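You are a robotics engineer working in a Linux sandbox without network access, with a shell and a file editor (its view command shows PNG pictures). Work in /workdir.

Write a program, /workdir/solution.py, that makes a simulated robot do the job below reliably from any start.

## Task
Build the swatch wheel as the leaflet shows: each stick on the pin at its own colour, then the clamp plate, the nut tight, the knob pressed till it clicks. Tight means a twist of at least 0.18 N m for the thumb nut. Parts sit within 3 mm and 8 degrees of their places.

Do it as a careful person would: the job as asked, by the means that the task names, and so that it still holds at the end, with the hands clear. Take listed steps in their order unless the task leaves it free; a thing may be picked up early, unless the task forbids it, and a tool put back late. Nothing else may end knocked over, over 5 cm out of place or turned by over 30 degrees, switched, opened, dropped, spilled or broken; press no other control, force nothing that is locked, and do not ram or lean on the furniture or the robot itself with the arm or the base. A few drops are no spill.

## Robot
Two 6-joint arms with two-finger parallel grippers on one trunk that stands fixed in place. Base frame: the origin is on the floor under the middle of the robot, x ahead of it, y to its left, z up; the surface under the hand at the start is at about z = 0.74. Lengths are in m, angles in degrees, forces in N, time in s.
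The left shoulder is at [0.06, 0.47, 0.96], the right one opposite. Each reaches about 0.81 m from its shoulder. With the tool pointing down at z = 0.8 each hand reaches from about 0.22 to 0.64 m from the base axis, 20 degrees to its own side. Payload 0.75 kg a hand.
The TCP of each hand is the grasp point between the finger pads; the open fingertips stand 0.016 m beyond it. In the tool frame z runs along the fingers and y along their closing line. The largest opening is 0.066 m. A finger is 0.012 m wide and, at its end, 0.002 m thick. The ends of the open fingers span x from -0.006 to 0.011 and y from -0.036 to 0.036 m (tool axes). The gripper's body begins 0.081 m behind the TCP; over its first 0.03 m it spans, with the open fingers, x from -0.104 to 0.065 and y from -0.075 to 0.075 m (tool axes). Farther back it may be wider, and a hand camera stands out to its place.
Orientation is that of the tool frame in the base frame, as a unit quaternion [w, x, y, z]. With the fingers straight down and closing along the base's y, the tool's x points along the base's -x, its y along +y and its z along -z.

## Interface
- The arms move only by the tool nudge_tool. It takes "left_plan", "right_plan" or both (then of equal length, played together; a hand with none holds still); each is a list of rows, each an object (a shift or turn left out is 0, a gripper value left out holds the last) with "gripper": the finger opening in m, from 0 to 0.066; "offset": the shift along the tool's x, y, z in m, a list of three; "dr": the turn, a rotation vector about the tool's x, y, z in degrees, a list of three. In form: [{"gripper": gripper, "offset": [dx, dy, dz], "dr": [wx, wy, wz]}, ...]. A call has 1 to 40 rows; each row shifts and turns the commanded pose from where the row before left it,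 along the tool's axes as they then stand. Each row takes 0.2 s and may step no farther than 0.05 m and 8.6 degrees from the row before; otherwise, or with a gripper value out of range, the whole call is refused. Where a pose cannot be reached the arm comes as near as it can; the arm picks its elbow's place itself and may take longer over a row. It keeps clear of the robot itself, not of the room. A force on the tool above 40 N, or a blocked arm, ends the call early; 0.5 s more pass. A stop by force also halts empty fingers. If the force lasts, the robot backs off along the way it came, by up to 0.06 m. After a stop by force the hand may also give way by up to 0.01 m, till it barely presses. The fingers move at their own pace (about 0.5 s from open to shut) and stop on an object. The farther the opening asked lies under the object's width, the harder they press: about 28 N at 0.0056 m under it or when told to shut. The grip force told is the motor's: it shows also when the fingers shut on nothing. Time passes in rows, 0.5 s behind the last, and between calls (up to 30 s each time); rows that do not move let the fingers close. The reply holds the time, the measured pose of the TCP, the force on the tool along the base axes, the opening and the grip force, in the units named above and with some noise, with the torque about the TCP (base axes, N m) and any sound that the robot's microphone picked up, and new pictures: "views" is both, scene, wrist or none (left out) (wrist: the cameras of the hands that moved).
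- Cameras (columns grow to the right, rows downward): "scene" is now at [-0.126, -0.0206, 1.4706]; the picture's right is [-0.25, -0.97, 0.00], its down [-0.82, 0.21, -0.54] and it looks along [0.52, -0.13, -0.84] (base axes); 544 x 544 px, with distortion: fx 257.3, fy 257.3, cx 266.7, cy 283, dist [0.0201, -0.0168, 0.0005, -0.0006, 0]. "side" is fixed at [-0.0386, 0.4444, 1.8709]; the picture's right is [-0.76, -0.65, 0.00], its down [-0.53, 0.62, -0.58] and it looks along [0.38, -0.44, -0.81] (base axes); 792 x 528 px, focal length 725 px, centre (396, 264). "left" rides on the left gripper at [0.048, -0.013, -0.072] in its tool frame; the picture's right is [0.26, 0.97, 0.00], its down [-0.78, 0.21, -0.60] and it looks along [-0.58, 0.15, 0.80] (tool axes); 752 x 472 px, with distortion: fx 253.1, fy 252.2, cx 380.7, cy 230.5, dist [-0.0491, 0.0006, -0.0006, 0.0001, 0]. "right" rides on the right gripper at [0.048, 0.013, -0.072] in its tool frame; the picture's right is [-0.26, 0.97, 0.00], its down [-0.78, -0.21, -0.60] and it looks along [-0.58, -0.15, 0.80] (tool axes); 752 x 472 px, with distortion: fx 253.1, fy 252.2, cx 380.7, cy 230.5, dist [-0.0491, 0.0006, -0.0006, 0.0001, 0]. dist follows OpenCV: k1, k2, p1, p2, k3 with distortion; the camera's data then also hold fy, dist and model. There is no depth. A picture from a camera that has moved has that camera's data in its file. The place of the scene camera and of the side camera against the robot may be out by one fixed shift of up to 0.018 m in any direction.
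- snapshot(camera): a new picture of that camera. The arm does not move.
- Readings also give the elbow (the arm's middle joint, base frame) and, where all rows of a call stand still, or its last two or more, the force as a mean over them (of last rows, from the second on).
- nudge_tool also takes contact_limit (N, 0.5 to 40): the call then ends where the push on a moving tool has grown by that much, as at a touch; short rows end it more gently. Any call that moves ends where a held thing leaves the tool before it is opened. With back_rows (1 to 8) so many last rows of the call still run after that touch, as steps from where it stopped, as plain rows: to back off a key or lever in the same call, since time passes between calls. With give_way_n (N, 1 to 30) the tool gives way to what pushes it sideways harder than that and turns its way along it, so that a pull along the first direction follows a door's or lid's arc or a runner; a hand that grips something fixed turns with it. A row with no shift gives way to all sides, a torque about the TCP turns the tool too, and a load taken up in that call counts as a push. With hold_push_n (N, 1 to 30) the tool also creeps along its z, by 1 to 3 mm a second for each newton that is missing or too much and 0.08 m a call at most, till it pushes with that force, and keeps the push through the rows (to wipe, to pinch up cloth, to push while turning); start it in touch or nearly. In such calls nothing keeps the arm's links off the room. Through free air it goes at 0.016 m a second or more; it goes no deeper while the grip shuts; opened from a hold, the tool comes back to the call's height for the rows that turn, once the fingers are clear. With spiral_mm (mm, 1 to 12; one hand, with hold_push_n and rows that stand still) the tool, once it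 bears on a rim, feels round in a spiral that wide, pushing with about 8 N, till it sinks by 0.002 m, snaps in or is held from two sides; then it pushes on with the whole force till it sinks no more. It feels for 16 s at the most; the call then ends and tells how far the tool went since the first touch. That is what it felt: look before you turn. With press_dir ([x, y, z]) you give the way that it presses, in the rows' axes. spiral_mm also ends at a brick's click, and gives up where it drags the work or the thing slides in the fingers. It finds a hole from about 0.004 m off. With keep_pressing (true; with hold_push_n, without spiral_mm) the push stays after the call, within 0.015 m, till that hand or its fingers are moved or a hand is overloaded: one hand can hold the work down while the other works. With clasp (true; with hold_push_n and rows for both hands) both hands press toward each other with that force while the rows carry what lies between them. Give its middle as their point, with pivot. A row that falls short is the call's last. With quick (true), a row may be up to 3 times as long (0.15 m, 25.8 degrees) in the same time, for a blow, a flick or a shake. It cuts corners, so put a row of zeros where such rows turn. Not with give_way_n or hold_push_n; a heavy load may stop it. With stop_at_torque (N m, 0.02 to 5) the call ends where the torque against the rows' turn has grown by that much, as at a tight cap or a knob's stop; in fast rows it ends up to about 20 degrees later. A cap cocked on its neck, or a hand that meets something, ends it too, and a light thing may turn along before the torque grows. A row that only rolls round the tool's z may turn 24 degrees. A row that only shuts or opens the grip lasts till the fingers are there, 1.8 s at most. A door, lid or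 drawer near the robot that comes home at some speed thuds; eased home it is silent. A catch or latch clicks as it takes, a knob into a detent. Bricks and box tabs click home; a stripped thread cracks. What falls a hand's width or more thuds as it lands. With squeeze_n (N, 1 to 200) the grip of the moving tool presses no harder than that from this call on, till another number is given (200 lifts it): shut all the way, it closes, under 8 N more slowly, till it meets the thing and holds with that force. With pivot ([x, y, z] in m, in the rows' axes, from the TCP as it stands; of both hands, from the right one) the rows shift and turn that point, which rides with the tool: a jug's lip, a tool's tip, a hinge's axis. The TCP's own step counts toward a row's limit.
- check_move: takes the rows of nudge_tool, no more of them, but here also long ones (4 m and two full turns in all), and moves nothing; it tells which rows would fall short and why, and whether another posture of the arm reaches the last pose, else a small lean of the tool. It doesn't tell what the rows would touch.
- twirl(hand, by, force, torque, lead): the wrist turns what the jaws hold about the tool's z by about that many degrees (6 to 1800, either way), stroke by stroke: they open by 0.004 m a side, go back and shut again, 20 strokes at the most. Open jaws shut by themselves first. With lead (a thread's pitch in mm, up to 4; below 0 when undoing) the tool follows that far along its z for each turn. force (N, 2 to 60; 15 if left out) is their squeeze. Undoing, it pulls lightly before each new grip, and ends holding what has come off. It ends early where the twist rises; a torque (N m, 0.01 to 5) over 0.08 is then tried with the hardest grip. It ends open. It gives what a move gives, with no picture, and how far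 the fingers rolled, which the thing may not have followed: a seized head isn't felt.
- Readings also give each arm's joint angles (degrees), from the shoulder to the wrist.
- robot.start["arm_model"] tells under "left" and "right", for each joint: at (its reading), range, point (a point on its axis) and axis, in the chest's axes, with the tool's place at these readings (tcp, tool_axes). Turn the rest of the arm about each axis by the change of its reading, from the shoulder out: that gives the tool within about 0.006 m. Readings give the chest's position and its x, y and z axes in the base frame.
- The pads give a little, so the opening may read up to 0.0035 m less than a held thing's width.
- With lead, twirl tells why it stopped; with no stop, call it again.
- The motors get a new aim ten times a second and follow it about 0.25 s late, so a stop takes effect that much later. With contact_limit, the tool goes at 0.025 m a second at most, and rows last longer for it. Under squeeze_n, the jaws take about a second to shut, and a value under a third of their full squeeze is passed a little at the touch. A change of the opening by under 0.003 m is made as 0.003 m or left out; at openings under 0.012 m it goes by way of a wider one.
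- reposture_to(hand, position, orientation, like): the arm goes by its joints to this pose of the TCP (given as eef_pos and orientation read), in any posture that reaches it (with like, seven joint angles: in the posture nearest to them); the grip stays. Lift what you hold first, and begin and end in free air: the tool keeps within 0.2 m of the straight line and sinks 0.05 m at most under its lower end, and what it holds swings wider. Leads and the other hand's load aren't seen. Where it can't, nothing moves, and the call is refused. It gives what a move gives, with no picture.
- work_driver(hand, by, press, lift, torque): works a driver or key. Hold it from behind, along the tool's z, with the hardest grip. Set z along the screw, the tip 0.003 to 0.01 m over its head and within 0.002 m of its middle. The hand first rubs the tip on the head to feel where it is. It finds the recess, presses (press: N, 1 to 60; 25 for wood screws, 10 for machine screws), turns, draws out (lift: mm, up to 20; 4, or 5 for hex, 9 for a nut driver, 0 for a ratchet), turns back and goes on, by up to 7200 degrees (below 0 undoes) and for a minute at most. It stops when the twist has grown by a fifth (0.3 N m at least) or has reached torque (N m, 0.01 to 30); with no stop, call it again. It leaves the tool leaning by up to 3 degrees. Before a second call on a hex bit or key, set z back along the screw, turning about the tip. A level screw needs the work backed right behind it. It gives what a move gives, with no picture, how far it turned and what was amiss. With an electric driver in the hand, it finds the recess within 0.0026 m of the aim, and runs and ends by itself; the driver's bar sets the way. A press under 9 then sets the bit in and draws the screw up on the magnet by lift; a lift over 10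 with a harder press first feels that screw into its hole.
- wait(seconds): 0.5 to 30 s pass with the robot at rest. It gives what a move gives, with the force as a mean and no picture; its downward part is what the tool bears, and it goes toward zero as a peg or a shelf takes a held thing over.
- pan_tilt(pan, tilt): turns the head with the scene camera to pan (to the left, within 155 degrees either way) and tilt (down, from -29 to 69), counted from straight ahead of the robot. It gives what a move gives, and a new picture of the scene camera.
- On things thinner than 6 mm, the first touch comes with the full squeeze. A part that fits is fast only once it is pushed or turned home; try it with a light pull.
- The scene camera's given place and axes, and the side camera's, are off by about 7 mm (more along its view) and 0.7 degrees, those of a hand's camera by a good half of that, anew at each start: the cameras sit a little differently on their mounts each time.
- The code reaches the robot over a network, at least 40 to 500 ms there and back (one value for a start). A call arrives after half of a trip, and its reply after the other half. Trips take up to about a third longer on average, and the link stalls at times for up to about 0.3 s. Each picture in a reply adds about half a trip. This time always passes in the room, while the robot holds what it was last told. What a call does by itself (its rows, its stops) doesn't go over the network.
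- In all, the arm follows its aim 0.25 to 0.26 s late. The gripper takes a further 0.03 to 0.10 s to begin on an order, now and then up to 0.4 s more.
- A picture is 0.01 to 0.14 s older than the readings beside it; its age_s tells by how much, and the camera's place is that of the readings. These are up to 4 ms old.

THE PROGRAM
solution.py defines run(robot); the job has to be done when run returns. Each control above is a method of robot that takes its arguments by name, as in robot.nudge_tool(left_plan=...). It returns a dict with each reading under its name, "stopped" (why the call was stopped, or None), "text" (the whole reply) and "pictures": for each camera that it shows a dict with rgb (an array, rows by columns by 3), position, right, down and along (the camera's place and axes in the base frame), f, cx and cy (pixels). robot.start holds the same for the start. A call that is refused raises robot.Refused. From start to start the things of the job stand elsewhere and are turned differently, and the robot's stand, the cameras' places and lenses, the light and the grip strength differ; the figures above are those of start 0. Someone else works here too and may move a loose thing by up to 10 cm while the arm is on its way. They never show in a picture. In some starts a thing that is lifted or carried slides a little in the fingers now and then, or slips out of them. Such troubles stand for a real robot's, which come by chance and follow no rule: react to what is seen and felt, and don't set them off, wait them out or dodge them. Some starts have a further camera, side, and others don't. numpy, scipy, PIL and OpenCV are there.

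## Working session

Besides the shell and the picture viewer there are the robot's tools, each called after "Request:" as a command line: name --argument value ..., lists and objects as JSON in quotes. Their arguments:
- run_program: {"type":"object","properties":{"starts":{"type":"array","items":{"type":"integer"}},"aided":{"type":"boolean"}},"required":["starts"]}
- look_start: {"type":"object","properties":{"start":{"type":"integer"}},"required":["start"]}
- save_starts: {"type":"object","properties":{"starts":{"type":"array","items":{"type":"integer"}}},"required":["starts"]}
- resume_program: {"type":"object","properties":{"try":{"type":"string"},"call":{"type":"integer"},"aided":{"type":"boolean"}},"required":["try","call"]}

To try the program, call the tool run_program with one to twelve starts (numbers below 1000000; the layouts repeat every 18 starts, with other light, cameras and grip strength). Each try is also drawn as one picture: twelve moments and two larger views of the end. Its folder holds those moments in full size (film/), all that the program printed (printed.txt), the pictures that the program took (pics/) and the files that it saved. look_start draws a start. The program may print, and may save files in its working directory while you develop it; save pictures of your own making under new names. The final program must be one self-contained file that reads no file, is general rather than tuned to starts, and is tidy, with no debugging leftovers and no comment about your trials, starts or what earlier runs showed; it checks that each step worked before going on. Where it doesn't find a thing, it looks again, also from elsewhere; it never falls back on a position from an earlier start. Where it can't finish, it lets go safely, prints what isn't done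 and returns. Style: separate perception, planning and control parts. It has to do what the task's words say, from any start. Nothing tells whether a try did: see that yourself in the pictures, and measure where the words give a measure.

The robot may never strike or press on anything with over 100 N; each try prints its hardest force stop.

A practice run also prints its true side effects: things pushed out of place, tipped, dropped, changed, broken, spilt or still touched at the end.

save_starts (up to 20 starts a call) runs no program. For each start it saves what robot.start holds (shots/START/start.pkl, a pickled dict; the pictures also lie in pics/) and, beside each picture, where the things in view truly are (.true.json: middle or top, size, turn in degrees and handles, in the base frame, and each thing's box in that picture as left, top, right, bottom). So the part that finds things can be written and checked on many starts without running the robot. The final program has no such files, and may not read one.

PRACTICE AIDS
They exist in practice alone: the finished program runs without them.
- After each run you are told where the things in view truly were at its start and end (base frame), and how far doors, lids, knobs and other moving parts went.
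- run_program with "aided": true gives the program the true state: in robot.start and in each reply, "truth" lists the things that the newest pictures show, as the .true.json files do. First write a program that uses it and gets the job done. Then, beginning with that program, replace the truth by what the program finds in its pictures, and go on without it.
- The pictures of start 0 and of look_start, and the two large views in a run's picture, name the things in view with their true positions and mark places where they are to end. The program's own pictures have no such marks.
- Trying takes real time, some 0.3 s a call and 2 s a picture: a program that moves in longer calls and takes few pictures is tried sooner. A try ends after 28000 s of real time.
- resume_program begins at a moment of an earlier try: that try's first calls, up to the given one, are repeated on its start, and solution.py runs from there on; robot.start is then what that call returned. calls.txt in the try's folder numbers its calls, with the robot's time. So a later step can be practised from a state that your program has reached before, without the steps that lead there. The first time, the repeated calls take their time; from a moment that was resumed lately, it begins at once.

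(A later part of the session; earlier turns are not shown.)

```bash
cd /workdir && cat src/d_kinematics.py src/e_arm.py
```

```text
# ======================================================================================
# Planning: what an arm can reach, and how
# ======================================================================================

class Kinematics:
    """Waist, shoulder, elbow, forearm roll, wrist pitch and wrist roll of one arm."""

    JOINTS = [0, 1, 3, 4, 5, 6]

    def __init__(self, start, side):
        model = start["arm_model"][side]
        chest = pose(np.array(start["chest axes"]).T, start["chest position"])
        self.home = np.array(model["at"])[self.JOINTS]
        self.range = np.array(model["range"])[self.JOINTS]
        self.points = apply(chest, model["point"])[self.JOINTS]
        self.axes = unit(np.array(model["axis"])[self.JOINTS] @ chest[:3, :3].T)
        self.tool = chest @ pose(Rotation.from_matrix(np.array(model["tool_axes"]).T).as_matrix(), model["tcp"])
        self.shoulder = self.points[1]

    def _chain(self, q):
        rotations = Rotation.from_rotvec(self.axes * (q - self.home)[:, None], degrees=True).as_matrix()
        t, axes, points = np.eye(4), [], []
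        for axis, point, rotation in zip(self.axes, self.points, rotations):
            axes.append(t[:3, :3] @ axis)
            points.append(apply(t, point))
            t = t @ pose(rotation, point - rotation @ point)
        t = t @ self.tool
        return t, np.hstack([np.cross(axes, t[:3, 3] - np.array(points)), axes]).T

    def forward(self, q):
        return self._chain(q)[0]

    def solve(self, target, seed):
        """The joint angles nearest to seed that give the pose, or None."""
        q = np.array(seed, float)
        for _ in range(30):
            t, jacobian = self._chain(q)
            move, rotation = difference(target, t)
            error = np.r_[move, np.radians(rotation)]
            if np.abs(error).max() < 1e-6:
                return q
            step = np.degrees(np.linalg.solve(jacobian.T @ jacobian + 1e-6 * np.eye(6), jacobian.T @ error))
            q += step * min(1.0, 25.0 / np.abs(step).max())
        return None

    def posture(self, target):
        """The elbow-up posture for a pose, or None."""
        waist = self.bearing(target[:3, 3] - 0.2 * target[:3, 2]) - self.bearing(self.points[5])
        seed = np.array([self.home[0] + waist * np.sign(self.axes[0, 2]), 35.0, 75.0, 0.0, 70.0, 0.0])
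        seed[5] = rotvec(inverse(self.forward(seed)) @ target)[2] * np.sign(self.axes[5] @ self.tool[:3, 2])
        q = self.solve(target, seed)
        if q is not None:
            q[5] = wrap(q[5])
        return q

    def bearing(self, point):
        return heading(point - self.shoulder)

    def room(self, target):
        """How far the posture for a pose stays inside the joints' useful ranges; the wrist's roll needs least."""
        q = self.posture(target)
        if q is None:
            return -90.0
        low = np.maximum(self.range[:, 0], [-175, -30, 27, -75, 16, -175])
        high = np.minimum(self.range[:, 1], [175, 70, 135, 75, 126, 175])
        return float((np.minimum(q - low, high - q) * [1, 1, 1, 1, 1, 4]).min())


def fingers_down(position, yaw):
    """A tool pose with its x axis, the camera's side, toward yaw."""
    return flat(position, yaw) @ turn(x=180)


def leaning(t, toward, lean):
    """The pose tipped about its origin, so that the fingertips swing toward a heading."""
    return displaced(t, 0, polar(lean, toward - 90))


TRAVEL_HEIGHT = TABLE + 0.135
HOVER = 0.04
BENCH = 0.31            # at this x the wheel is clear of the robot and the boards, and both hands reach it upright
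STICK_GRIP = 23 * MM    # from a stick's hole to where it is held
STROKE = 300            # how far the wrist turns the nut with one grip
# Where a hole is tried, one place after another, about where its peg is thought to be.
SEEKING = polar(np.array([0, 0, 0, 0.9, 0.9, 0.9, 0.9, 0.9, 0.9, 1.7, 1.7, 1.7, 1.7]) * MM, 137.5 * np.arange(13))
PAD = shift(-4 * MM, 0, -16 * MM)       # from the middle of the fingertips' ends to the TCP
NUT_HOLD = shift(z=0.016) @ turn(x=180)     # the nut in the tool frame, while it is turned


def headroom(arm, t):
    return min(arm.room(t), arm.room(raised(t, HOVER)))


def roomiest(arm, candidates, enough=7.0):
    """The first pose that leaves the joints enough room, there and above it; else the roomiest, or None."""
    best, most = None, 0.0
    for t in candidates:
        room = headroom(arm, t)
        if room >= enough:
            return t
        if room > most:
            best, most = t, room
    return best


def overhead(arm, t):
    """The pose lifted to the travel height, and drawn in as far as that needs."""
    lifted = raised(t, max(TRAVEL_HEIGHT - t[2, 3], 0))
    inward = polar(-1, arm.kin.bearing(t[:3, 3]))
    drawn = [displaced(lifted, inward * distance) for distance in (0, 0.015, 0.03, 0.05)]
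    return max(drawn, key=lambda t: min(round(arm.room(t) / 3), 5))


def parking(arm):
    return fingers_down([0.35, 0.46 * arm.sign, TRAVEL_HEIGHT + 0.02], 180)


def viewpoint(arm, spot, distance, swivel=0.0):
    """A tool pose from which the camera sees a spot clear of the fingers."""
    bearing = arm.kin.bearing(spot)
    sight = arm.mount[:3, 3] + distance * unit(np.array([-0.2, 0.05 * arm.sign, 1.0]))
    poses = (leaning(fingers_down(spot, bearing + 180 + swivel), bearing, lean) @ shift(*-sight)
             for lean in (0, 8, 16, 24, 32, 40, -10, -20))
    return roomiest(arm, (raised(t, max(TRAVEL_HEIGHT - t[2, 3], 0)) for t in poses), 5)


def search_spots(near):
    """Places all over the table's reachable part, the nearest first."""
    spots = [np.array([x, y, BOARD]) for x in (0.26, 0.38, 0.5, 0.61) for y in np.arange(-0.5, 0.51, 0.2)]
    return sorted(spots, key=lambda spot: norm(spot - near))


def supply_spots(part):
    """Where the search for a part begins: the sticks are laid out in front of the round parts."""
    return [np.array([0.485 if isinstance(part, Stick) else 0.6, y, BOARD + 4 * MM]) for y in (-0.24, -0.4, 0.18, 0.34)]


def stick_grip(stick, lean=0.0, twist=0.0):
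    """Across the shaft, with the camera over the hole and the fingertips a little under the underside."""
    tips = stick @ shift(STICK_GRIP, 0, (5 * np.sin(np.radians(lean)) - 6) * MM)
    return tips @ turn(z=twist) @ turn(y=180 + lean) @ PAD


def round_grip(part, place, toward, lean, swivel=0.0):
    """From above with the part's axis through the TCP, the fingertips swung toward a heading."""
    middle = place + UP * (part.grip_floor + 7 * MM)
    depth = 16 * MM - (4.5 * MM - 9 * MM * np.sin(np.radians(lean))) / np.cos(np.radians(lean))
    return leaning(fingers_down(middle, toward + 180 + swivel), toward, lean) @ shift(z=-depth)


def grip_for(arm, part, t):
    """How an arm takes a part that lies at a pose, or None if it cannot."""
    if isinstance(part, Stick):
        stick = flat(t[:3, 3], heading(t[:3, 0])) if tilt_of(t) < 6 else t
        return roomiest(arm, (stick_grip(stick, lean, twist)
                              for lean in range(0, 25, 3) for twist in (0, 3, -3, 6, -6, 8, -8)))
    return roomiest(arm, (round_grip(part, t[:3, 3], arm.kin.bearing(t[:3, 3]), lean) for lean in range(0, 40, 3)))


def expected_hold(part, grip, t):
    """A part's pose in the tool frame once the closing fingers have lined it up."""
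    hold = inverse(grip) @ t
    if isinstance(part, Stick):
        along = hold[:3, 0]
        hold = pose(rot([0, np.degrees(np.arctan2(-along[2], along[0])), 0]), hold[:3, 3])
    hold[1, 3] = 0.0
    return hold


def drag_goal(wheel, place):
    """From between the boards the wheel is first drawn nearly straight back."""
    back, aside = wheel[0, 3] - place[0], place[1] - wheel[1, 3]
    return np.array([place[0], wheel[1, 3] + (np.clip(aside, -back / 4, back / 4) if back > 0.06 else aside), wheel[2, 3]])


def handle_of(fitted):
    """What the wheel is moved by: the height of the grip over the hub, and the width there."""
    if Nut.name in fitted:
        return NUT_SEAT + 0.017, Nut.width
    return (0.031, Plate.width) if Plate.name in fitted else (0.027, 2 * POST_RADIUS)


def post_grip(arm, wheel, height, goal):
    """Across the post so that a finger pushes it toward the goal, as nearly as the reach allows."""
    middle = wheel[:3, 3] + UP * height
    bearing = arm.kin.bearing(middle)
    aside = (heading(goal - middle) - bearing) % 180 - 90
    ways = [(bearing + share * aside, lean) for share in (1, 0.75, 0.5, 0) for lean in range(0, 45, 4)]
    return roomiest(arm, (leaning(fingers_down(middle, toward + 180), toward, lean) @ shift(-3.5 * MM)
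                          for toward, lean in ways + [(bearing, lean) for lean in (48, 52, 56)]), 5)


def drag_route(arm, move):
    """Tool poses along a level line, as far as they can be reached."""
    route = []
    for share in np.linspace(0, 1, int(norm(move) / 0.012) + 2)[1:]:
        t = displaced(arm.pose, move * share * [1, 1, 0])
        if arm.room(t) < 2 and len(route) > 2:
            break
        route.append(t)
    return route


def upright_holds(arm, place, hold):
    """Tool poses that hold a part upright at a place, the handiest first."""
    yaw = arm.kin.bearing(place) + 180 - heading(inverse(hold)[:3, 0])
    return [flat(place, yaw + swivel) @ inverse(hold) for swivel in (0, 25, -25, 50, -50, 80, -80, 110, -110)]


def threading_pose(arm, wheel, part, hold):
    """The tool pose that holds a part on the tip of its pin or post, or None.

    Where the reach is short, a stick is held with its nail raised, or a little aside.
    """
    if not isinstance(part, Stick):
        return roomiest(arm, upright_holds(arm, wheel[:3, 3] + UP * POST_HEIGHT, hold))
    tip = wheel @ seat(part.name) @ shift(z=PIN_HEIGHT)
    return roomiest(arm, (tip @ turn(z=twist) @ turn(y=-pitch) @ inverse(hold)
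                          for pitch in (0, 3, 6, 9) for twist in (0, 2, -2, 4, -4)))


def turning_grip(arm, wheel, height):
    """Straight down about the nut at a height, with the wrist wound back for a stroke."""
    return flat(wheel[:3, 3] + UP * height, arm.kin.bearing(wheel[:3, 3]) + 180 + STROKE / 2) @ inverse(NUT_HOLD)


def pressing_pose(arm, wheel):
    """With the shut fingertips on the knob's top."""
    top = wheel[:3, 3] + UP * (KNOB_SEAT + KNOB_HEIGHT)
    return fingers_down(top, arm.kin.bearing(top) + 180) @ PAD


def room_for(tasks, wheel):
    """The least room that the arms have for threading parts onto the wheel; a task is an arm, a part and its hold."""
    poses = ((arm, threading_pose(arm, wheel, part, hold)) for arm, part, hold in tasks)
    return min(-1.0 if t is None else headroom(arm, t) for arm, t in poses)


def bench_place(tasks, wheel):
    """A place for the wheel, other than where it stands, that suits the tasks."""
    places = [flat([BENCH, y * MM, wheel[2, 3]], heading(wheel[:3, 0])) for y in (0, 10, -10, 25, -25, 55, -55)]
    places = [place for place in places if norm((place - wheel)[:2, 3]) > 0.01]
    return max(places, key=lambda place: min(room_for(tasks, place), 7))[:3, 3]


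# ======================================================================================
# Control: one arm with its hand and camera
# ======================================================================================

class Mishap(Exception):
    """A step went wrong in a way that another attempt may mend."""


class Refusal(Mishap):
    """The robot did not take a call, and nothing moved."""


class Arm:
    """Moves are given as true tool poses.

    The joints stick within a dead band, so each command leads its goal by what the joints
    trail in that direction. The readings are turned against the truth by a few degrees;
    that skew is measured from what the camera sees.
    """

    TRAIL = np.array([[-0.1, -2.6, -0.7, -0.2, -0.2, -0.25], [0.1, -0.45, 0.0, 0.25, 0.15, 0.25]])
    DRIFT = np.array([0.15, 0.9, 0.4, 0.3, 0.3, 0.3])
    RUN_UP = np.array([0.6, 0.9, 1.3, 0.9, -1.6, 1.2])

    def __init__(self, robot, side):
        self.robot, self.side, self.sign = robot, side, 1 if side == "left" else -1
        self.held, self.hold, self.heard_click = None, None, False
        self.kin = Kinematics(robot.start, side)
        self.skew, self.skew_doubt = np.zeros(3), 5.0
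        self.gain, self.trail = 1.0, self.TRAIL.copy()
        self._read(robot.start)
        self.aim = self.reading
        self.mount = inverse(self.reading) @ camera_pose(robot.start["pictures"][side])

    # ---- Readings

    def _read(self, reply):
        self.reading = quaternion_pose(reply[self.side + "_eef_pos"], reply[self.side + "_orientation"])
        angles = np.array(reply[self.side + "_joint angles"])[self.kin.JOINTS]
        q = self.kin.solve(self.reading, angles)
        self.q = q if q is not None and np.abs(q - angles).max() < 3 else angles
        self.gap = reply[self.side + "_finger_gap"]
        self.squeeze = reply[self.side + "_grasp_force"]
        self.push = -np.dot(reply[self.side + "_force"], self.reading[:3, 2])
        self.twist = -np.dot(reply[self.side + "_ft_torque"], self.reading[:3, 2])

    def _skew_at(self, position):
        return rot([0, 0, self.kin.bearing(position)]) @ self.skew

    @property
    def pose(self):
        return displaced(self.reading, 0, self._skew_at(self.reading[:3, 3]))

    def as_read(self, t):
        return displaced(t, 0, -self._skew_at(t[:3, 3]))

    def level_by(self, fit):
        """Corrects the skew by a thing that is known to stand level, and gives that thing's pose anew."""
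        in_tool = inverse(self.pose) @ fit.pose
        self.skew += rot([0, 0, -self.kin.bearing(self.reading[:3, 3])]) @ rotvec(righting(fit.pose[:3, 2]))
        if fit.count >= 200:
            self.skew_doubt = 0.15
        t = self.pose @ in_tool
        return flat(t[:3, 3], heading(t[:3, 0]))

    def room(self, t):
        return self.kin.room(self.as_read(t))

    def call(self, name, **arguments):
        try:
            reply = getattr(self.robot, name)(**arguments)
        except self.robot.Refused as refusal:
            raise Refusal(f"{name} was refused: {refusal}") from None
        if self.side + "_eef_pos" in reply:
            self._read(reply)
        if reply["stopped"] or "out of reach" in reply["text"]:
            self.aim = self.reading
        self.heard_click |= any(sound in str(reply.get("heard")) for sound in ("snap", "click"))
        return reply

    def picture(self):
        return self.call("snapshot", camera=self.side)["pictures"][self.side]

    def look(self):
        t = self.pose
        view = View(self.picture(), t @ self.mount, self.gain)
        return view.behind(*(apply(t, solid) for solid in finger_solids(self.gap)))

    def as_now(self, view):
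        """The latest view, placed by the skew as it has been corrected since."""
        return view.placed(self.pose @ self.mount)

    # ---- Moves

    def _joints_for(self, t):
        q = self.kin.posture(self.as_read(t))
        if q is None or (q < self.kin.range[:, 0]).any() or (q > self.kin.range[:, 1]).any():
            raise Mishap("a place is out of reach")
        return q

    def _line(self, start, end, step):
        """Postures that take the tool straight from one posture to another."""
        a, b = self.kin.forward(start), self.kin.forward(end)
        rolled = self.kin.forward(np.r_[end[:5], start[5]])
        swing = abs(end[5] - start[5]) + norm(difference(rolled, a)[1])
        count = int(np.ceil(max(norm(b[:3, 3] - a[:3, 3]) / step, swing / 8.0, 1)))
        path = []
        for share in np.arange(1, count) / count:
            q = start + share * (end - start)
            straight = self.kin.solve(pose(self.kin.forward(q)[:3, :3], a[:3, 3] + share * (b - a)[:3, 3]), q)
            path.append(q if straight is None else straight)
        return path + [end]

    def _rows(self, commands):
        rows = []
        for command in commands:
            move, rotation = difference(command, self.aim)
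            count = int(np.ceil(max(norm(move) / 0.049, norm(rotation) / 8.5, 1)))
            for _ in range(count):
                before, self.aim = self.aim, displaced(self.aim, move / count, rotation / count)
                step = inverse(before) @ self.aim
                rows.append({"offset": step[:3, 3].tolist(), "dr": rotvec(step).tolist()})
        return rows

    def send(self, rows, **options):
        for first in range(0, len(rows), 40):
            reply = self.call("nudge_tool", **{self.side + "_plan": rows[first:first + 40]}, **options)
            if reply["stopped"]:
                raise Mishap(reply["stopped"])
        return reply

    def _drive(self, path, gap=None):
        """Runs through postures; where a joint turns about, its slack is taken up first."""
        q, commands = self.q, []
        commanded = self.kin.solve(self.aim, q)
        lead = self.trail.mean(0) if commanded is None else commanded - q
        for goal in path:
            step = goal - q
            needed = np.where(np.abs(step) > 0.03, np.where(step > 0, self.trail[1], self.trail[0]), lead)
            if not commands and np.abs(needed - lead).max() > 0.5:
                commands.append(q + lead + 0.85 * (needed - lead))
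            q, lead = goal, needed
            commands.append(q + lead)
        limits = self.kin.range + [0.05, -0.05]
        rows = self._rows([self.kin.forward(np.clip(c, limits[:, 0], limits[:, 1])) for c in commands])
        if gap is not None:
            rows[0]["gripper"] = gap
        return self.send(rows + [{}])

    def _path(self, targets, step):
        path = [self.q]
        for target in targets:
            path += self._line(path[-1], self._joints_for(target), step)
        return path[1:]

    def move(self, *targets, step=0.04, gap=None):
        """Goes straight from target to target."""
        return self._drive(self._path(targets, step), gap)

    def nudge(self, move, step=0.004, **options):
        """Shifts the command as it stands, so that the joints stay loaded as they are."""
        count = int(np.ceil(norm(move) / step))
        return self.send(self._rows([displaced(self.aim, move * k / count) for k in range(1, count + 1)]) + [{}],
                         **options)

    def lower(self, target, point=(0, 0, 0), push=5 * MM):
        """Comes down the last of the way in steps, and tells how far short it stayed; push limits the pressing."""
        allowed = self.miss(target, point)[2] + push
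        for share in (0.7, 1.0, 1.0):
            height = self.miss(target, point)[2]
            step = min(max(share * height, height - 3 * MM), allowed)
            if height < MM or step < 0.5 * MM:
                break
            self.nudge(-UP * step)
            allowed -= step
        return self.miss(target, point)[2]

    def feel_down(self, target, point):
        """Comes down in short steps to a height, or till it touches lightly."""
        free, height = max(self.push, 2.5), self.miss(target, point)[2]
        for _ in range(10):
            self.nudge(-UP * 1.8 * MM)
            before, height = height, self.miss(target, point)[2]
            if height < 0.5 * MM or (before - height < MM and self.push > free + 2.5):
                break

    def press(self, most):
        """Pushes down harder step by step, till a click is heard or the force is reached."""
        for _ in range(16):
            if self.heard_click or self.push > most:
                break
            self.nudge(-UP * 2.5 * MM)
        self.send(self._rows([self.kin.forward(self.q + self.trail.mean(0))]))

    def roll(self, angle, **options):
        """Turns the wrist alone, clockwise as seen from above; tells whether it went all the way."""
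        aim, start, count = self.aim, self.q[5], int(np.ceil(max(abs(angle), 1) / 24))
        self.aim = aim @ turn(z=angle)
        rows = [{"dr": [0, 0, angle / count]}] * count + [{}]
        stopped = self.call("nudge_tool", **{self.side + "_plan": rows}, **options)["stopped"]
        if stopped:
            self.send(self._rows([aim @ turn(z=self.q[5] - start)]))
        return not stopped

    def rise(self, height):
        self.move(raised(self.pose, height), step=0.015)

    def fly(self, target):
        """Goes up to the travel height, and over to above the target."""
        move, rotation = difference(target, self.pose)
        if norm(move[:2]) < 0.025 and norm(rotation) < 12 and self.pose[2, 3] > target[2, 3] - 0.01:
            return
        if self.pose[2, 3] < TRAVEL_HEIGHT - 0.01:
            self.move(raised(self.pose, min(0.03, TRAVEL_HEIGHT - self.pose[2, 3])), overhead(self, self.pose))
        self.swing(overhead(self, target))

    def swing(self, target):
        """Goes by the joints through free air; this also makes the commanded pose known exactly."""
        q = self._joints_for(target)
        command = self.kin.forward(q + self.trail[(q > self.q).astype(int), np.arange(6)])
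        x, y, z, w = Rotation.from_matrix(command[:3, :3]).as_quat()
        try:
            reply = self.call("reposture_to", hand=self.side, position=command[:3, 3].tolist(),
                              orientation=[w, x, y, z], like=np.insert(q, 2, 0.0).tolist())
        except Refusal:
            self.move(target)
            return
        if reply["stopped"]:
            raise Mishap(reply["stopped"])
        self.aim = command

    def arrive(self, target, via=(), gap=None, step=0.04):
        """Comes to a pose with each joint from its own fixed side, which makes the end repeatable."""
        goal = self._joints_for(target)
        start = goal - self.RUN_UP
        start[5] = np.clip(start[5], *self.kin.range[5])
        path = self._path(via, step)
        path += self._line(path[-1] if path else self.q, start - 0.2 * self.RUN_UP * [1, 1, 1, 1, 1, 0], step)
        self._drive(path + [start, start + 0.4 * self.RUN_UP, start + 0.75 * self.RUN_UP, goal], gap)
        used = (self.RUN_UP > 0).astype(int), np.arange(6)
        change = self.trail[used] - self.TRAIL[used] + 0.3 * np.clip(goal - self.q, -0.6, 0.6)
        self.trail[used] = self.TRAIL[used] + np.clip(change, -self.DRIFT, self.DRIFT)

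    def miss(self, target, point=(0, 0, 0)):
        """How far a point of the tool is from where it would be at the target."""
        return apply(self.pose, point) - apply(target, point)

    def settle(self, target, within, point=(0, 0, 0), tries=5, **options):
        """Arrives again and again, till a point of the tool is that near its place sideways."""
        for _ in range(tries):
            self.arrive(target, **options)
            options = {}
            miss = self.miss(target, point)
            if norm(miss[:2]) < within and abs(miss[2]) < within + MM:
                break

    # ---- Fingers

    def open(self, gap):
        self.held = None
        for _ in range(4):
            self.send([{"gripper": gap}])
            if abs(self.gap - gap) < 2 * MM:
                return
        raise Mishap("the fingers do not open")

    def close(self):
        self.send([{"gripper": 0.0}], squeeze_n=200)
        for _ in range(3):
            if self.squeeze < 10:
                self.send([{}])

    def ease_grip(self):
        self.send([{}], squeeze_n=5)

    def grips(self, width):
        return -4.5 * MM < self.gap - width < 2.5 * MM and self.squeeze > 10
```

```bash
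cd /workdir && cat src/f_bench.py
```

```text
# ======================================================================================
# Control: finding, taking and moving things
# ======================================================================================

STICKS = [Stick(colour) for colour in COLOURS]
PLATE, NUT, KNOB = Plate(), Nut(), Knob()
PARTS = STICKS + [PLATE, NUT, KNOB]


class Bench:
    """Both arms, and what is known of the things on the table. One arm works while the other is parked."""

    def __init__(self, robot):
        self.robot = robot
        self.arms = [Arm(robot, side) for side in ("left", "right")]
        self.working = None
        self.wheel = flat([0.56, 0.0, HUB_HEIGHT])
        self.wheel_known = False
        self.fitted = []        # the names of the parts on the wheel
        self.lying = {}         # the poses of the loose parts, as last seen
        self.hints = {}         # where to begin the search for a part that has gone astray

    def other(self, arm):
        return self.arms[1 - self.arms.index(arm)]

    def holder(self, part):
        return next((arm for arm in self.arms if arm.held is part), None)

    def nearer_arm(self, point):
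        return min(self.arms, key=lambda arm: norm(point - arm.kin.shoulder))

    def travel(self, arm, target):
        if target is None:
            raise Mishap("a place is out of reach")
        if self.working is self.other(arm):
            self.working.fly(parking(self.working))
        self.working = arm
        arm.fly(target)

    def calibrate(self):
        """Measures each camera's place on its hand and the colour of its light, over the bare table."""
        for arm in sorted(self.arms, key=lambda arm: -arm.sign * arm.pose[1, 3]):
            nominal, mounts = arm.mount, [true_mount(self.robot.start["pictures"][arm.side], arm.mount, arm.gap)]
            arm.open(WIDE_OPEN)
            for y, yaw in ((0.33, 90), (0.4, 120), (0.3, 60)):
                arm.swing(fingers_down([0.33, y * arm.sign, 0.86], yaw * arm.sign))
                picture = arm.picture()
                mounts.append(true_mount(picture, nominal, arm.gap))
                if mounts[-1] is not None:
                    break
            arm.mount = ([nominal] + [mount for mount in mounts if mount is not None])[-1]
            arm.gain = white_balance(picture, arm.pose @ arm.mount)
            arm.fly(parking(arm))

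    # ---- The wheel

    def sight_wheel(self, arm, view):
        """Brings the wheel's pose up to date from a view; tells whether it was seen."""
        if arm.held:
            view = view.behind(*arm.held.solids(arm.pose @ arm.hold))
        fit = find_wheel(view, self.wheel, self.fitted, arm.skew_doubt, self.wheel_known)
        self.wheel_known = fit is not None
        if self.wheel_known:
            self.wheel = arm.level_by(fit)
        return self.wheel_known

    def locate_wheel(self, arm=None):
        """Looks at the wheel with an arm's camera, and searches for it if it is not where it was."""
        for index, spot in enumerate([self.wheel[:3, 3]] + search_spots(self.wheel[:3, 3])):
            spot = np.r_[spot[:2], self.wheel[2, 3]]
            looker = arm if arm and index == 0 else self.nearer_arm(spot)
            target = viewpoint(looker, spot, 0.21)
            if target is not None:
                self.travel(looker, target)
                self.wheel = flat(spot, heading(self.wheel[:3, 0]))
                if self.sight_wheel(looker, looker.look()):
                    return
        raise Mishap("the wheel is nowhere to be seen")

    def see_wheel(self, arm, view=None):
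        """Looks at the wheel from where the arm stands, and else from elsewhere; tells whether it had stayed put."""
        before = self.wheel
        if not self.sight_wheel(arm, view or arm.look()):
            self.locate_wheel(arm)
            return False
        move, rotation = difference(self.wheel, before)
        return norm(move[:2]) < 0.012 and abs(rotation[2]) < 8

    def views_of_wheel(self, arm):
        """Views that show the wheel: from where the arm stands, then from side after side."""
        for swivel in (None, 0, 90, -90):
            if swivel is not None:
                target = viewpoint(arm, self.wheel[:3, 3], 0.19, swivel)
                if target is None:
                    continue
                self.travel(arm, target)
            view = arm.look()
            if self.sight_wheel(arm, view):
                yield arm.as_now(view)
            elif swivel is not None:
                self.locate_wheel(arm)

    def move_wheel(self, goal):
        """Draws the wheel by its post toward a place; slowly if it carries anything."""
        height, width = handle_of(self.fitted)
        first = self.nearer_arm(self.wheel[:3, 3])
        arms = [arm for arm in (first, self.other(first))
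                if not arm.held and post_grip(arm, self.wheel, height, goal) is not None]
        if not arms:
            raise Mishap("the wheel stands out of reach")
        arm = arms[0]
        grip = post_grip(arm, self.wheel, height, goal)
        self.travel(arm, grip)
        arm.move(raised(grip, HOVER + 0.005), gap=0.05)
        if not self.see_wheel(arm) or (grip := post_grip(arm, self.wheel, height, goal)) is None:
            return
        arm.move(raised(grip, HOVER), gap=width + 0.024)
        arm.move(grip, step=0.015)
        arm.close()
        if arm.grips(width):
            start, wheel, route = arm.pose, self.wheel, drag_route(arm, goal - self.wheel[:3, 3])
            try:
                arm.move(*route, step=0.004 if self.fitted else 0.013)
                arm.nudge(-0.6 * arm.miss(route[-1]) * [1, 1, 0])
            finally:
                self.wheel, self.wheel_known = displaced(wheel, arm.miss(start) * [1, 1, 0]), False
        arm.open(width + 0.024)
        arm.rise(HOVER + 0.005)
        arm.open(WIDE_OPEN)
        self.see_wheel(arm)

    def present_wheel(self, tasks):
        """Sees to it that the wheel stands clear, and where the arms have room for the tasks."""
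        for moves in range(9):
            if not self.wheel_known:
                self.locate_wheel()
            enough = 4 if moves < 6 and not self.fitted else 0
            clear = self.fitted or -0.012 < self.wheel[0, 3] - BENCH < 0.04
            if clear and room_for(tasks, self.wheel) > enough:
                return
            self.move_wheel(drag_goal(self.wheel, bench_place(tasks, self.wheel)))
        raise Mishap("the wheel cannot be brought within reach")

    # ---- Loose parts

    def is_loose(self, part, t):
        """False for what is drawn on the leaflet behind the work, or is one of the sticks on their pins."""
        seats = [self.wheel @ seat(name) for name in self.fitted if name in COLOURS and isinstance(part, Stick)]
        taken = any(norm(s[:2, 3] - t[:2, 3]) < 0.012 and norm(difference(s, t)[1]) < 15 for s in seats)
        return not taken and t[0, 3] < 0.69 and TABLE - 0.015 < t[2, 3] < HUB_HEIGHT + 0.04

    def sight(self, part, view, near, span):
        """Notes where a loose part lies if a view shows it; tells whether it does."""
        levels = [near[2]] + ([HUB_HEIGHT + 3 * MM] if norm((near - self.wheel[:3, 3])[:2]) < span + 0.06 else [])
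        for level in levels:
            fit = part.find(view, np.r_[near[:2], level], span)
            if fit and self.is_loose(part, fit.pose):
                self.lying[part] = fit.pose
                return True
        return False

    def locate(self, part):
        """Looks from place after place till the part is found, and notes other parts on the way."""
        first = [self.hints[part]] if part in self.hints else supply_spots(part)
        for swivel in (0, 70):
            for spot in first + search_spots(np.mean(first, 0)):
                if part in self.lying:
                    return
                arm = self.nearer_arm(spot)
                target = viewpoint(arm, spot, 0.22, swivel * arm.sign)
                if target is None:
                    continue
                self.travel(arm, target)
                view = arm.look()
                for sought in PARTS:
                    if sought not in self.lying and sought.name not in self.fitted and not self.holder(sought):
                        self.sight(sought, view, spot, 0.15)
        if part not in self.lying:
            raise Mishap(f"the {part} is nowhere to be seen")

    def forget(self, part, place):
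        self.lying.pop(part, None)
        self.hints[part] = np.r_[place[:2], BOARD]

    def taker(self, part):
        """The arm that is to take a part."""
        self.locate(part)
        first = self.nearer_arm(self.lying[part][:3, 3])
        for arm in (first, self.other(first)):
            if grip_for(arm, part, self.lying[part]) is not None:
                return arm
        self.forget(part, self.lying[part][:3, 3])
        raise Mishap(f"the {part} lies out of reach")

    def approach(self, arm, part):
        """Hovers over a part till it is seen where the hand expects it, and gives the grip."""
        for _ in range(4):
            place = self.lying[part][:3, 3]
            grip = grip_for(arm, part, self.lying[part])
            self.travel(arm, grip)
            arm.arrive(raised(grip, HOVER), gap=WIDE_OPEN)
            view = arm.look()
            if not (self.sight(part, view, place, 0.03) or self.sight(part, view, place, 0.13)):
                break
            anew = grip_for(arm, part, self.lying[part])
            if anew is not None and norm(anew[:3, 3] - grip[:3, 3]) < 0.015 and norm(difference(anew, grip)[1]) < 12:
                return anew
        self.forget(part, place)
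        raise Mishap(f"the {part} is not where it was")

    def take(self, arm, part):
        grip = self.approach(arm, part)
        lying = self.lying[part]
        arm.settle(raised(grip, 0.018), 1.6 * MM, tries=3, gap=part.opening)
        arm.lower(grip, push=3 * MM)
        arm.close()
        if not arm.grips(part.width):
            arm.open(part.opening)
            arm.rise(HOVER)
            raise Mishap(f"the fingers missed the {part}")
        arm.held, arm.hold = part, expected_hold(part, arm.pose, lying)
        self.forget(part, lying[:3, 3])
        arm.rise(0.03)
        self.check_hold(arm, arm.look())

    def check_hold(self, arm, view):
        """Measures anew how the part sits in the fingers, where it may have slid or tipped."""
        part = arm.held
        if not arm.grips(part.width):
            raise Mishap(f"the {part} has slipped out")
        hold = held_pose(view, part, arm.pose, arm.hold)
        if hold is not None:
            arm.hold = hold
        return hold is not None

    def set_down(self, arm):
        """Lays what the hand holds on a free spot of the table, close to its arm."""
        part = arm.held
        others = np.array([t[:3, 3] for t in self.lying.values()] + [self.wheel[:3, 3]])
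        spots = [np.array([x, y * arm.sign, TABLE]) for x, y in ((0.37, 0.27), (0.36, 0.36), (0.28, 0.24))]
        spot = max(spots, key=lambda spot: min(norm((others - spot)[:, :2]).min(), 0.08))
        target = roomiest(arm, upright_holds(arm, spot, arm.hold))
        self.travel(arm, target)
        arm.arrive(raised(target, 0.015))
        arm.lower(raised(target, -4 * MM), push=3 * MM)
        self.lying[part] = arm.pose @ arm.hold
        arm.open(part.opening)
        arm.rise(HOVER)
```

```bash
cd /workdir && cat src/g_job.py
```

```text
# ======================================================================================
# The job
# ======================================================================================

class Job(Bench):

    def __init__(self, robot):
        super().__init__(robot)
        self.tight = self.clicked = False

    def task(self, part):
        """The arm that is to fit a part, the part, and how it holds it or is going to."""
        if arm := self.holder(part):
            return arm, part, arm.hold
        arm = self.taker(part)
        return arm, part, expected_hold(part, grip_for(arm, part, self.lying[part]), self.lying[part])

    # ---- Threading a part onto its pin or the post

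    def bring(self, part):
        """Fetches a part to above the wheel; gives the arm, and the part's pose on its peg's tip in the wheel's frame."""
        arm, _, hold = self.task(part)
        self.present_wheel([(arm, part, hold)])
        if arm.held is not part:
            self.take(arm, part)
        for _ in range(4):
            self.present_wheel([(arm, part, arm.hold)])
            self.travel(arm, threading_pose(arm, self.wheel, part, arm.hold))
            view = arm.look()
            self.check_hold(arm, view)
            if self.see_wheel(arm, view) and (t := threading_pose(arm, self.wheel, part, arm.hold)) is not None:
                return arm, inverse(self.wheel) @ t @ arm.hold
        raise Mishap("the wheel does not stay under the hand")

    def over(self, arm, tip, height):
        return raised(self.wheel @ tip, height) @ inverse(arm.hold)

    def offset(self, arm, tip):
        """Where the held part's hole is seen to be from its peg's tip."""
        view = arm.look()
        self.check_hold(arm, view)
        if not self.see_wheel(arm, view):
            raise Mishap("the wheel has moved")
        return (arm.pose @ arm.hold - self.wheel @ tip)[:3, 3]

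    def thread_pin(self, arm, tip):
        """Brings a stick's hole over its pin and lowers it, again and again till it is seen to be on."""
        clear = 3.5 * MM
        arm.arrive(self.over(arm, tip, clear), via=[self.over(arm, tip, 0.03)])
        self.offset(arm, tip)
        for aside in SEEKING[:9]:
            hole, goal = arm.hold[:3, 3], displaced(self.over(arm, tip, 0), aside)
            if norm(arm.miss(goal, hole)[:2]) > 0.7 * MM:
                arm.settle(raised(goal, clear), 0.7 * MM, hole)
            arm.lower(raised(goal, -6 * MM), hole)
            offset = self.offset(arm, tip)
            if offset[2] < -3.2 * MM and norm(offset[:2]) < 1.8 * MM:
                return
            arm.rise(max(clear - offset[2], 5 * MM))
            arm.arrive(self.over(arm, tip, clear))
        raise Mishap(f"the {arm.held} does not go onto its pin")

    def thread_post(self, arm, tip):
        """Tries a round part on the post with a light touch, since it tips easily, till it slips on.

        The height at which it seems to touch shows how far the camera misjudges its distance.
        """
        arm.arrive(self.over(arm, tip, 6 * MM), via=[self.over(arm, tip, 0.03)])
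        self.offset(arm, tip)
        touch = 1.2 * MM
        for aside in SEEKING:
            ray = (arm.pose @ arm.hold - arm.pose @ arm.mount)[:3, 3]
            hole, goal = arm.hold[:3, 3], displaced(self.over(arm, tip, 0), aside + ray * touch / ray[2])
            arm.settle(raised(goal, 3.5 * MM), 0.6 * MM, hole)
            arm.feel_down(raised(goal, -6 * MM), hole)
            offset = self.offset(arm, tip)
            if offset[2] < min(touch - 3.2 * MM, -2 * MM) and norm(offset[:2]) < 2.5 * MM:
                return
            touch = (touch + 2 * np.clip(offset[2], -1.5 * MM, 3 * MM)) / 3
            arm.rise(max(6 * MM, 6 * MM - offset[2]))
        raise Mishap(f"the {arm.held} does not go onto the post")

    def let_go(self, arm):
        self.fitted.append(arm.held.name)
        arm.open(arm.held.width + 9 * MM)
        arm.rise(0.035)
        arm.open(WIDE_OPEN)

    # ---- Sticks

    def fit_stick(self, stick):
        if stick.name not in self.fitted:
            arm, tip = self.bring(stick)
            self.thread_pin(arm, tip)
            arm.ease_grip()
            arm.lower(self.over(arm, seat(stick.name), -MM), apply(arm.hold, (STICK_GRIP, 0, 0)), push=2 * MM)
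            self.let_go(arm)
        if not self.inspect_sticks([stick]):
            raise Mishap(f"the {stick} is not on its pin")

    def inspect_sticks(self, sticks):
        """Looks till each stick is seen on its pin; the others count as loose again."""
        for view in self.views_of_wheel(self.working):
            sticks = [stick for stick in sticks if not stick_is_seated(view, self.wheel, stick)]
            if not sticks:
                return True
        for stick in sticks:
            self.fitted.remove(stick.name)
            self.forget(stick, self.wheel[:3, 3])
        return False

    def fit_sticks(self):
        self.persist(lambda: self.present_wheel([self.task(stick) for stick in STICKS]))
        for arm in self.arms:
            self.persist(self.locate_wheel, arm)
        for _ in range(4):
            for stick in STICKS:
                if stick.name not in self.fitted:
                    self.persist(self.fit_stick, stick)
            if self.persist(self.inspect_sticks, STICKS):
                return
        raise Mishap("the sticks do not stay on their pins")

    # ---- Plate, nut and knob

    def inspect_post(self, part, height):
        """Looks till a round part is seen on the post at about a height; tells whether it is."""
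        seen = (height_on_post(view, self.wheel, part, [height]) for view in self.views_of_wheel(self.working))
        return any(found is not None and abs(found - height) < 4 * MM for found in seen)

    def is_on_post(self, part, height):
        """Brings the books up to date on a part that has left the hand, on purpose or by slipping out."""
        gone = part in self.hints and part not in self.lying and not self.holder(part)
        on_post = gone and self.inspect_post(part, height)
        self.fitted = [name for name in self.fitted if name != part.name] + [part.name] * on_post
        return on_post

    def put_on_post(self, part, rest):
        """Slides a part down the post to the height where it rests."""
        if self.is_on_post(part, rest):
            return
        arm, tip = self.bring(part)
        self.thread_post(arm, tip)
        for height in np.arange(rest - MM, POST_HEIGHT - 0.008, 0.011)[::-1]:
            if arm.lower(self.over(arm, tip, height - POST_HEIGHT), arm.hold[:3, 3], push=3 * MM) > 3 * MM:
                break
        self.let_go(arm)
        if not self.is_on_post(part, rest):
            self.forget(part, self.wheel[:3, 3])
            raise Mishap(f"the {part} is not down on the post")

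    def upright_arm(self):
        """The arm for work on the post with the fingers straight down, and the wheel within its reach."""
        arm = max(self.arms, key=lambda arm: (room_for([(arm, NUT, NUT_HOLD)], self.wheel) > 0, arm is self.working))
        self.present_wheel([(arm, NUT, NUT_HOLD)])
        return arm

    def reach_for_nut(self):
        """Brings an open hand straight down about the nut."""
        arm = self.upright_arm()
        self.travel(arm, turning_grip(arm, self.wheel, NUT_START))
        arm.arrive(raised(turning_grip(arm, self.wheel, NUT_START), 0.035), gap=WIDE_OPEN)
        view = arm.look()
        if not self.see_wheel(arm, view):
            raise Mishap("the wheel has moved")
        height = height_on_post(arm.as_now(view), self.wheel, NUT, (NUT_START, NUT_SEAT)) or NUT_START
        grip = turning_grip(arm, self.wheel, np.clip(height, NUT_SEAT, NUT_START))
        arm.settle(raised(grip, 0.016), 1.1 * MM, tries=4, gap=NUT.width + 0.012)
        arm.lower(grip, push=3 * MM)
        return arm

    @staticmethod
    def grip_nut(arm):
        """Winds the open hand back and takes a fresh grip; gives the twist that the wrist's own friction shows."""
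        if arm.squeeze > 5:
            arm.open(NUT.width + 0.01)
        if arm.q[5] > 10 - STROKE / 2:
            arm.roll(-STROKE / 2 - arm.q[5])
        friction = np.clip(abs(arm.twist), 0.04, 0.1)
        arm.close()
        if not arm.grips(NUT.width):
            raise Mishap("the fingers have lost the nut")
        return friction

    def run_nut_down(self, arm):
        """Turns the nut briskly, stroke by stroke, till it meets the plate."""
        friction = self.grip_nut(arm)
        for _ in range(20):
            if arm.roll(STROKE / 2 - arm.q[5], stop_at_torque=0.1):
                friction = self.grip_nut(arm)
                continue
            for _ in range(2):
                arm.roll(4)
                if arm.twist > friction + TIGHT / 2:
                    return friction
        raise Mishap("the nut does not come down")

    def draw_nut_tight(self, arm, friction):
        """Turns on by small steps till the twist is well over the one asked for; bears down to keep the wheel still."""
        for bearing, margin in ((5 * MM, 1.4), (7 * MM, 1.35), (9 * MM, 1.3), (11 * MM, 1.2)):
            arm.nudge(-UP * bearing)
            twists, tight = [], False
            while not tight and len(twists) < 16 and arm.q[5] < STROKE / 2 + 15:
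                arm.roll(5)
                twists.append(arm.twist - friction)
                tight = sum(twists[-3:]) / 3 > margin * TIGHT or min(([0] + twists)[-2:]) > 1.7 * TIGHT
                if twists[-1] < max(twists) - 0.17:
                    break
            arm.nudge(UP * bearing)
            if tight:
                return
            friction = self.grip_nut(arm)
        raise Mishap("the nut does not get tight")

    def tighten_nut(self):
        arm = self.reach_for_nut()
        self.draw_nut_tight(arm, self.run_nut_down(arm))
        arm.open(NUT.width + 0.01)
        arm.rise(0.04)
        arm.open(WIDE_OPEN)
        if not self.inspect_post(NUT, NUT_SEAT + MM):
            raise Mishap("the nut is stiff, but not down on the plate")
        self.tight = True

    def press_with_fingertips(self):
        arm = self.upright_arm()
        self.travel(arm, pressing_pose(arm, self.wheel))
        arm.arrive(raised(pressing_pose(arm, self.wheel), 0.025), gap=WIDE_OPEN)
        if not self.see_wheel(arm):
            raise Mishap("the wheel has moved")
        arm.close()
        arm.settle(raised(pressing_pose(arm, self.wheel), 8 * MM), MM)
        arm.lower(raised(pressing_pose(arm, self.wheel), 2 * MM), push=MM)
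        arm.press(35)
        arm.rise(0.025)
        arm.open(WIDE_OPEN)

    def fit_knob(self):
        """Presses the knob on while it is held; if the pads slide before it clicks, the fingertips do the rest."""
        if not self.is_on_post(KNOB, KNOB_SEAT + MM):
            arm, tip = self.bring(KNOB)
            for each in self.arms:
                each.heard_click = False
            self.thread_post(arm, tip)
            arm.press(29)
            self.let_go(arm)
            if not self.is_on_post(KNOB, KNOB_SEAT + MM):
                self.forget(KNOB, self.wheel[:3, 3])
                raise Mishap("the knob is not on the post")
        if not any(arm.heard_click for arm in self.arms):
            self.press_with_fingertips()
        self.clicked = any(arm.heard_click for arm in self.arms)
        if not self.clicked:
            raise Mishap("the knob has not clicked")

    # ---- The whole

    def recover(self):
        """After a mishap: notes what has slipped out, and draws the working hand clear."""
        arm = self.working
        if arm is None:
            return
        if arm.held and not arm.grips(arm.held.width):
            self.forget(arm.held, arm.pose[:3, 3])
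            arm.held = None
        if not arm.held:
            arm.open(float(np.clip(arm.gap + 8 * MM, 0.02, WIDE_OPEN)))
        if arm.pose[2, 3] < TRAVEL_HEIGHT - 0.02:
            arm.rise(0.03)

    def persist(self, step, *arguments, tries=6):
        for left in reversed(range(tries)):
            try:
                return step(*arguments)
            except Mishap as mishap:
                if not left:
                    raise
                print(f"Trying again: {mishap}")
            with suppress(Mishap):
                self.recover()

    def build(self):
        self.persist(self.calibrate)
        self.persist(self.locate_wheel)
        self.fit_sticks()
        self.persist(self.put_on_post, PLATE, PLATE_SEAT)
        self.persist(self.put_on_post, NUT, NUT_START)
        self.persist(self.tighten_nut, tries=4)
        self.persist(self.fit_knob)

    def clear_hands(self):
        """Lays down what is still held, and parks both arms."""
        with suppress(Mishap):
            self.recover()
        for arm in self.arms:
            if arm.held:
                with suppress(Mishap):
                    self.persist(lambda: arm.held and self.set_down(arm), tries=3)
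        if self.working:
            with suppress(Mishap):
                self.persist(self.working.fly, parking(self.working), tries=3)

    def undone(self):
        missing = [f"the {part} is not fitted" for part in PARTS if part.name not in self.fitted]
        return missing + ["the nut is not tight"] * (not self.tight) + ["the knob has not clicked"] * (not self.clicked)


def run(robot):
    job = Job(robot)
    try:
        job.build()
    except Mishap as mishap:
        print(f"Stopping: {mishap}")
    job.clear_hands()
    print("Not done: " + "; ".join(job.undone()) if job.undone() else "The swatch wheel is built.")
```

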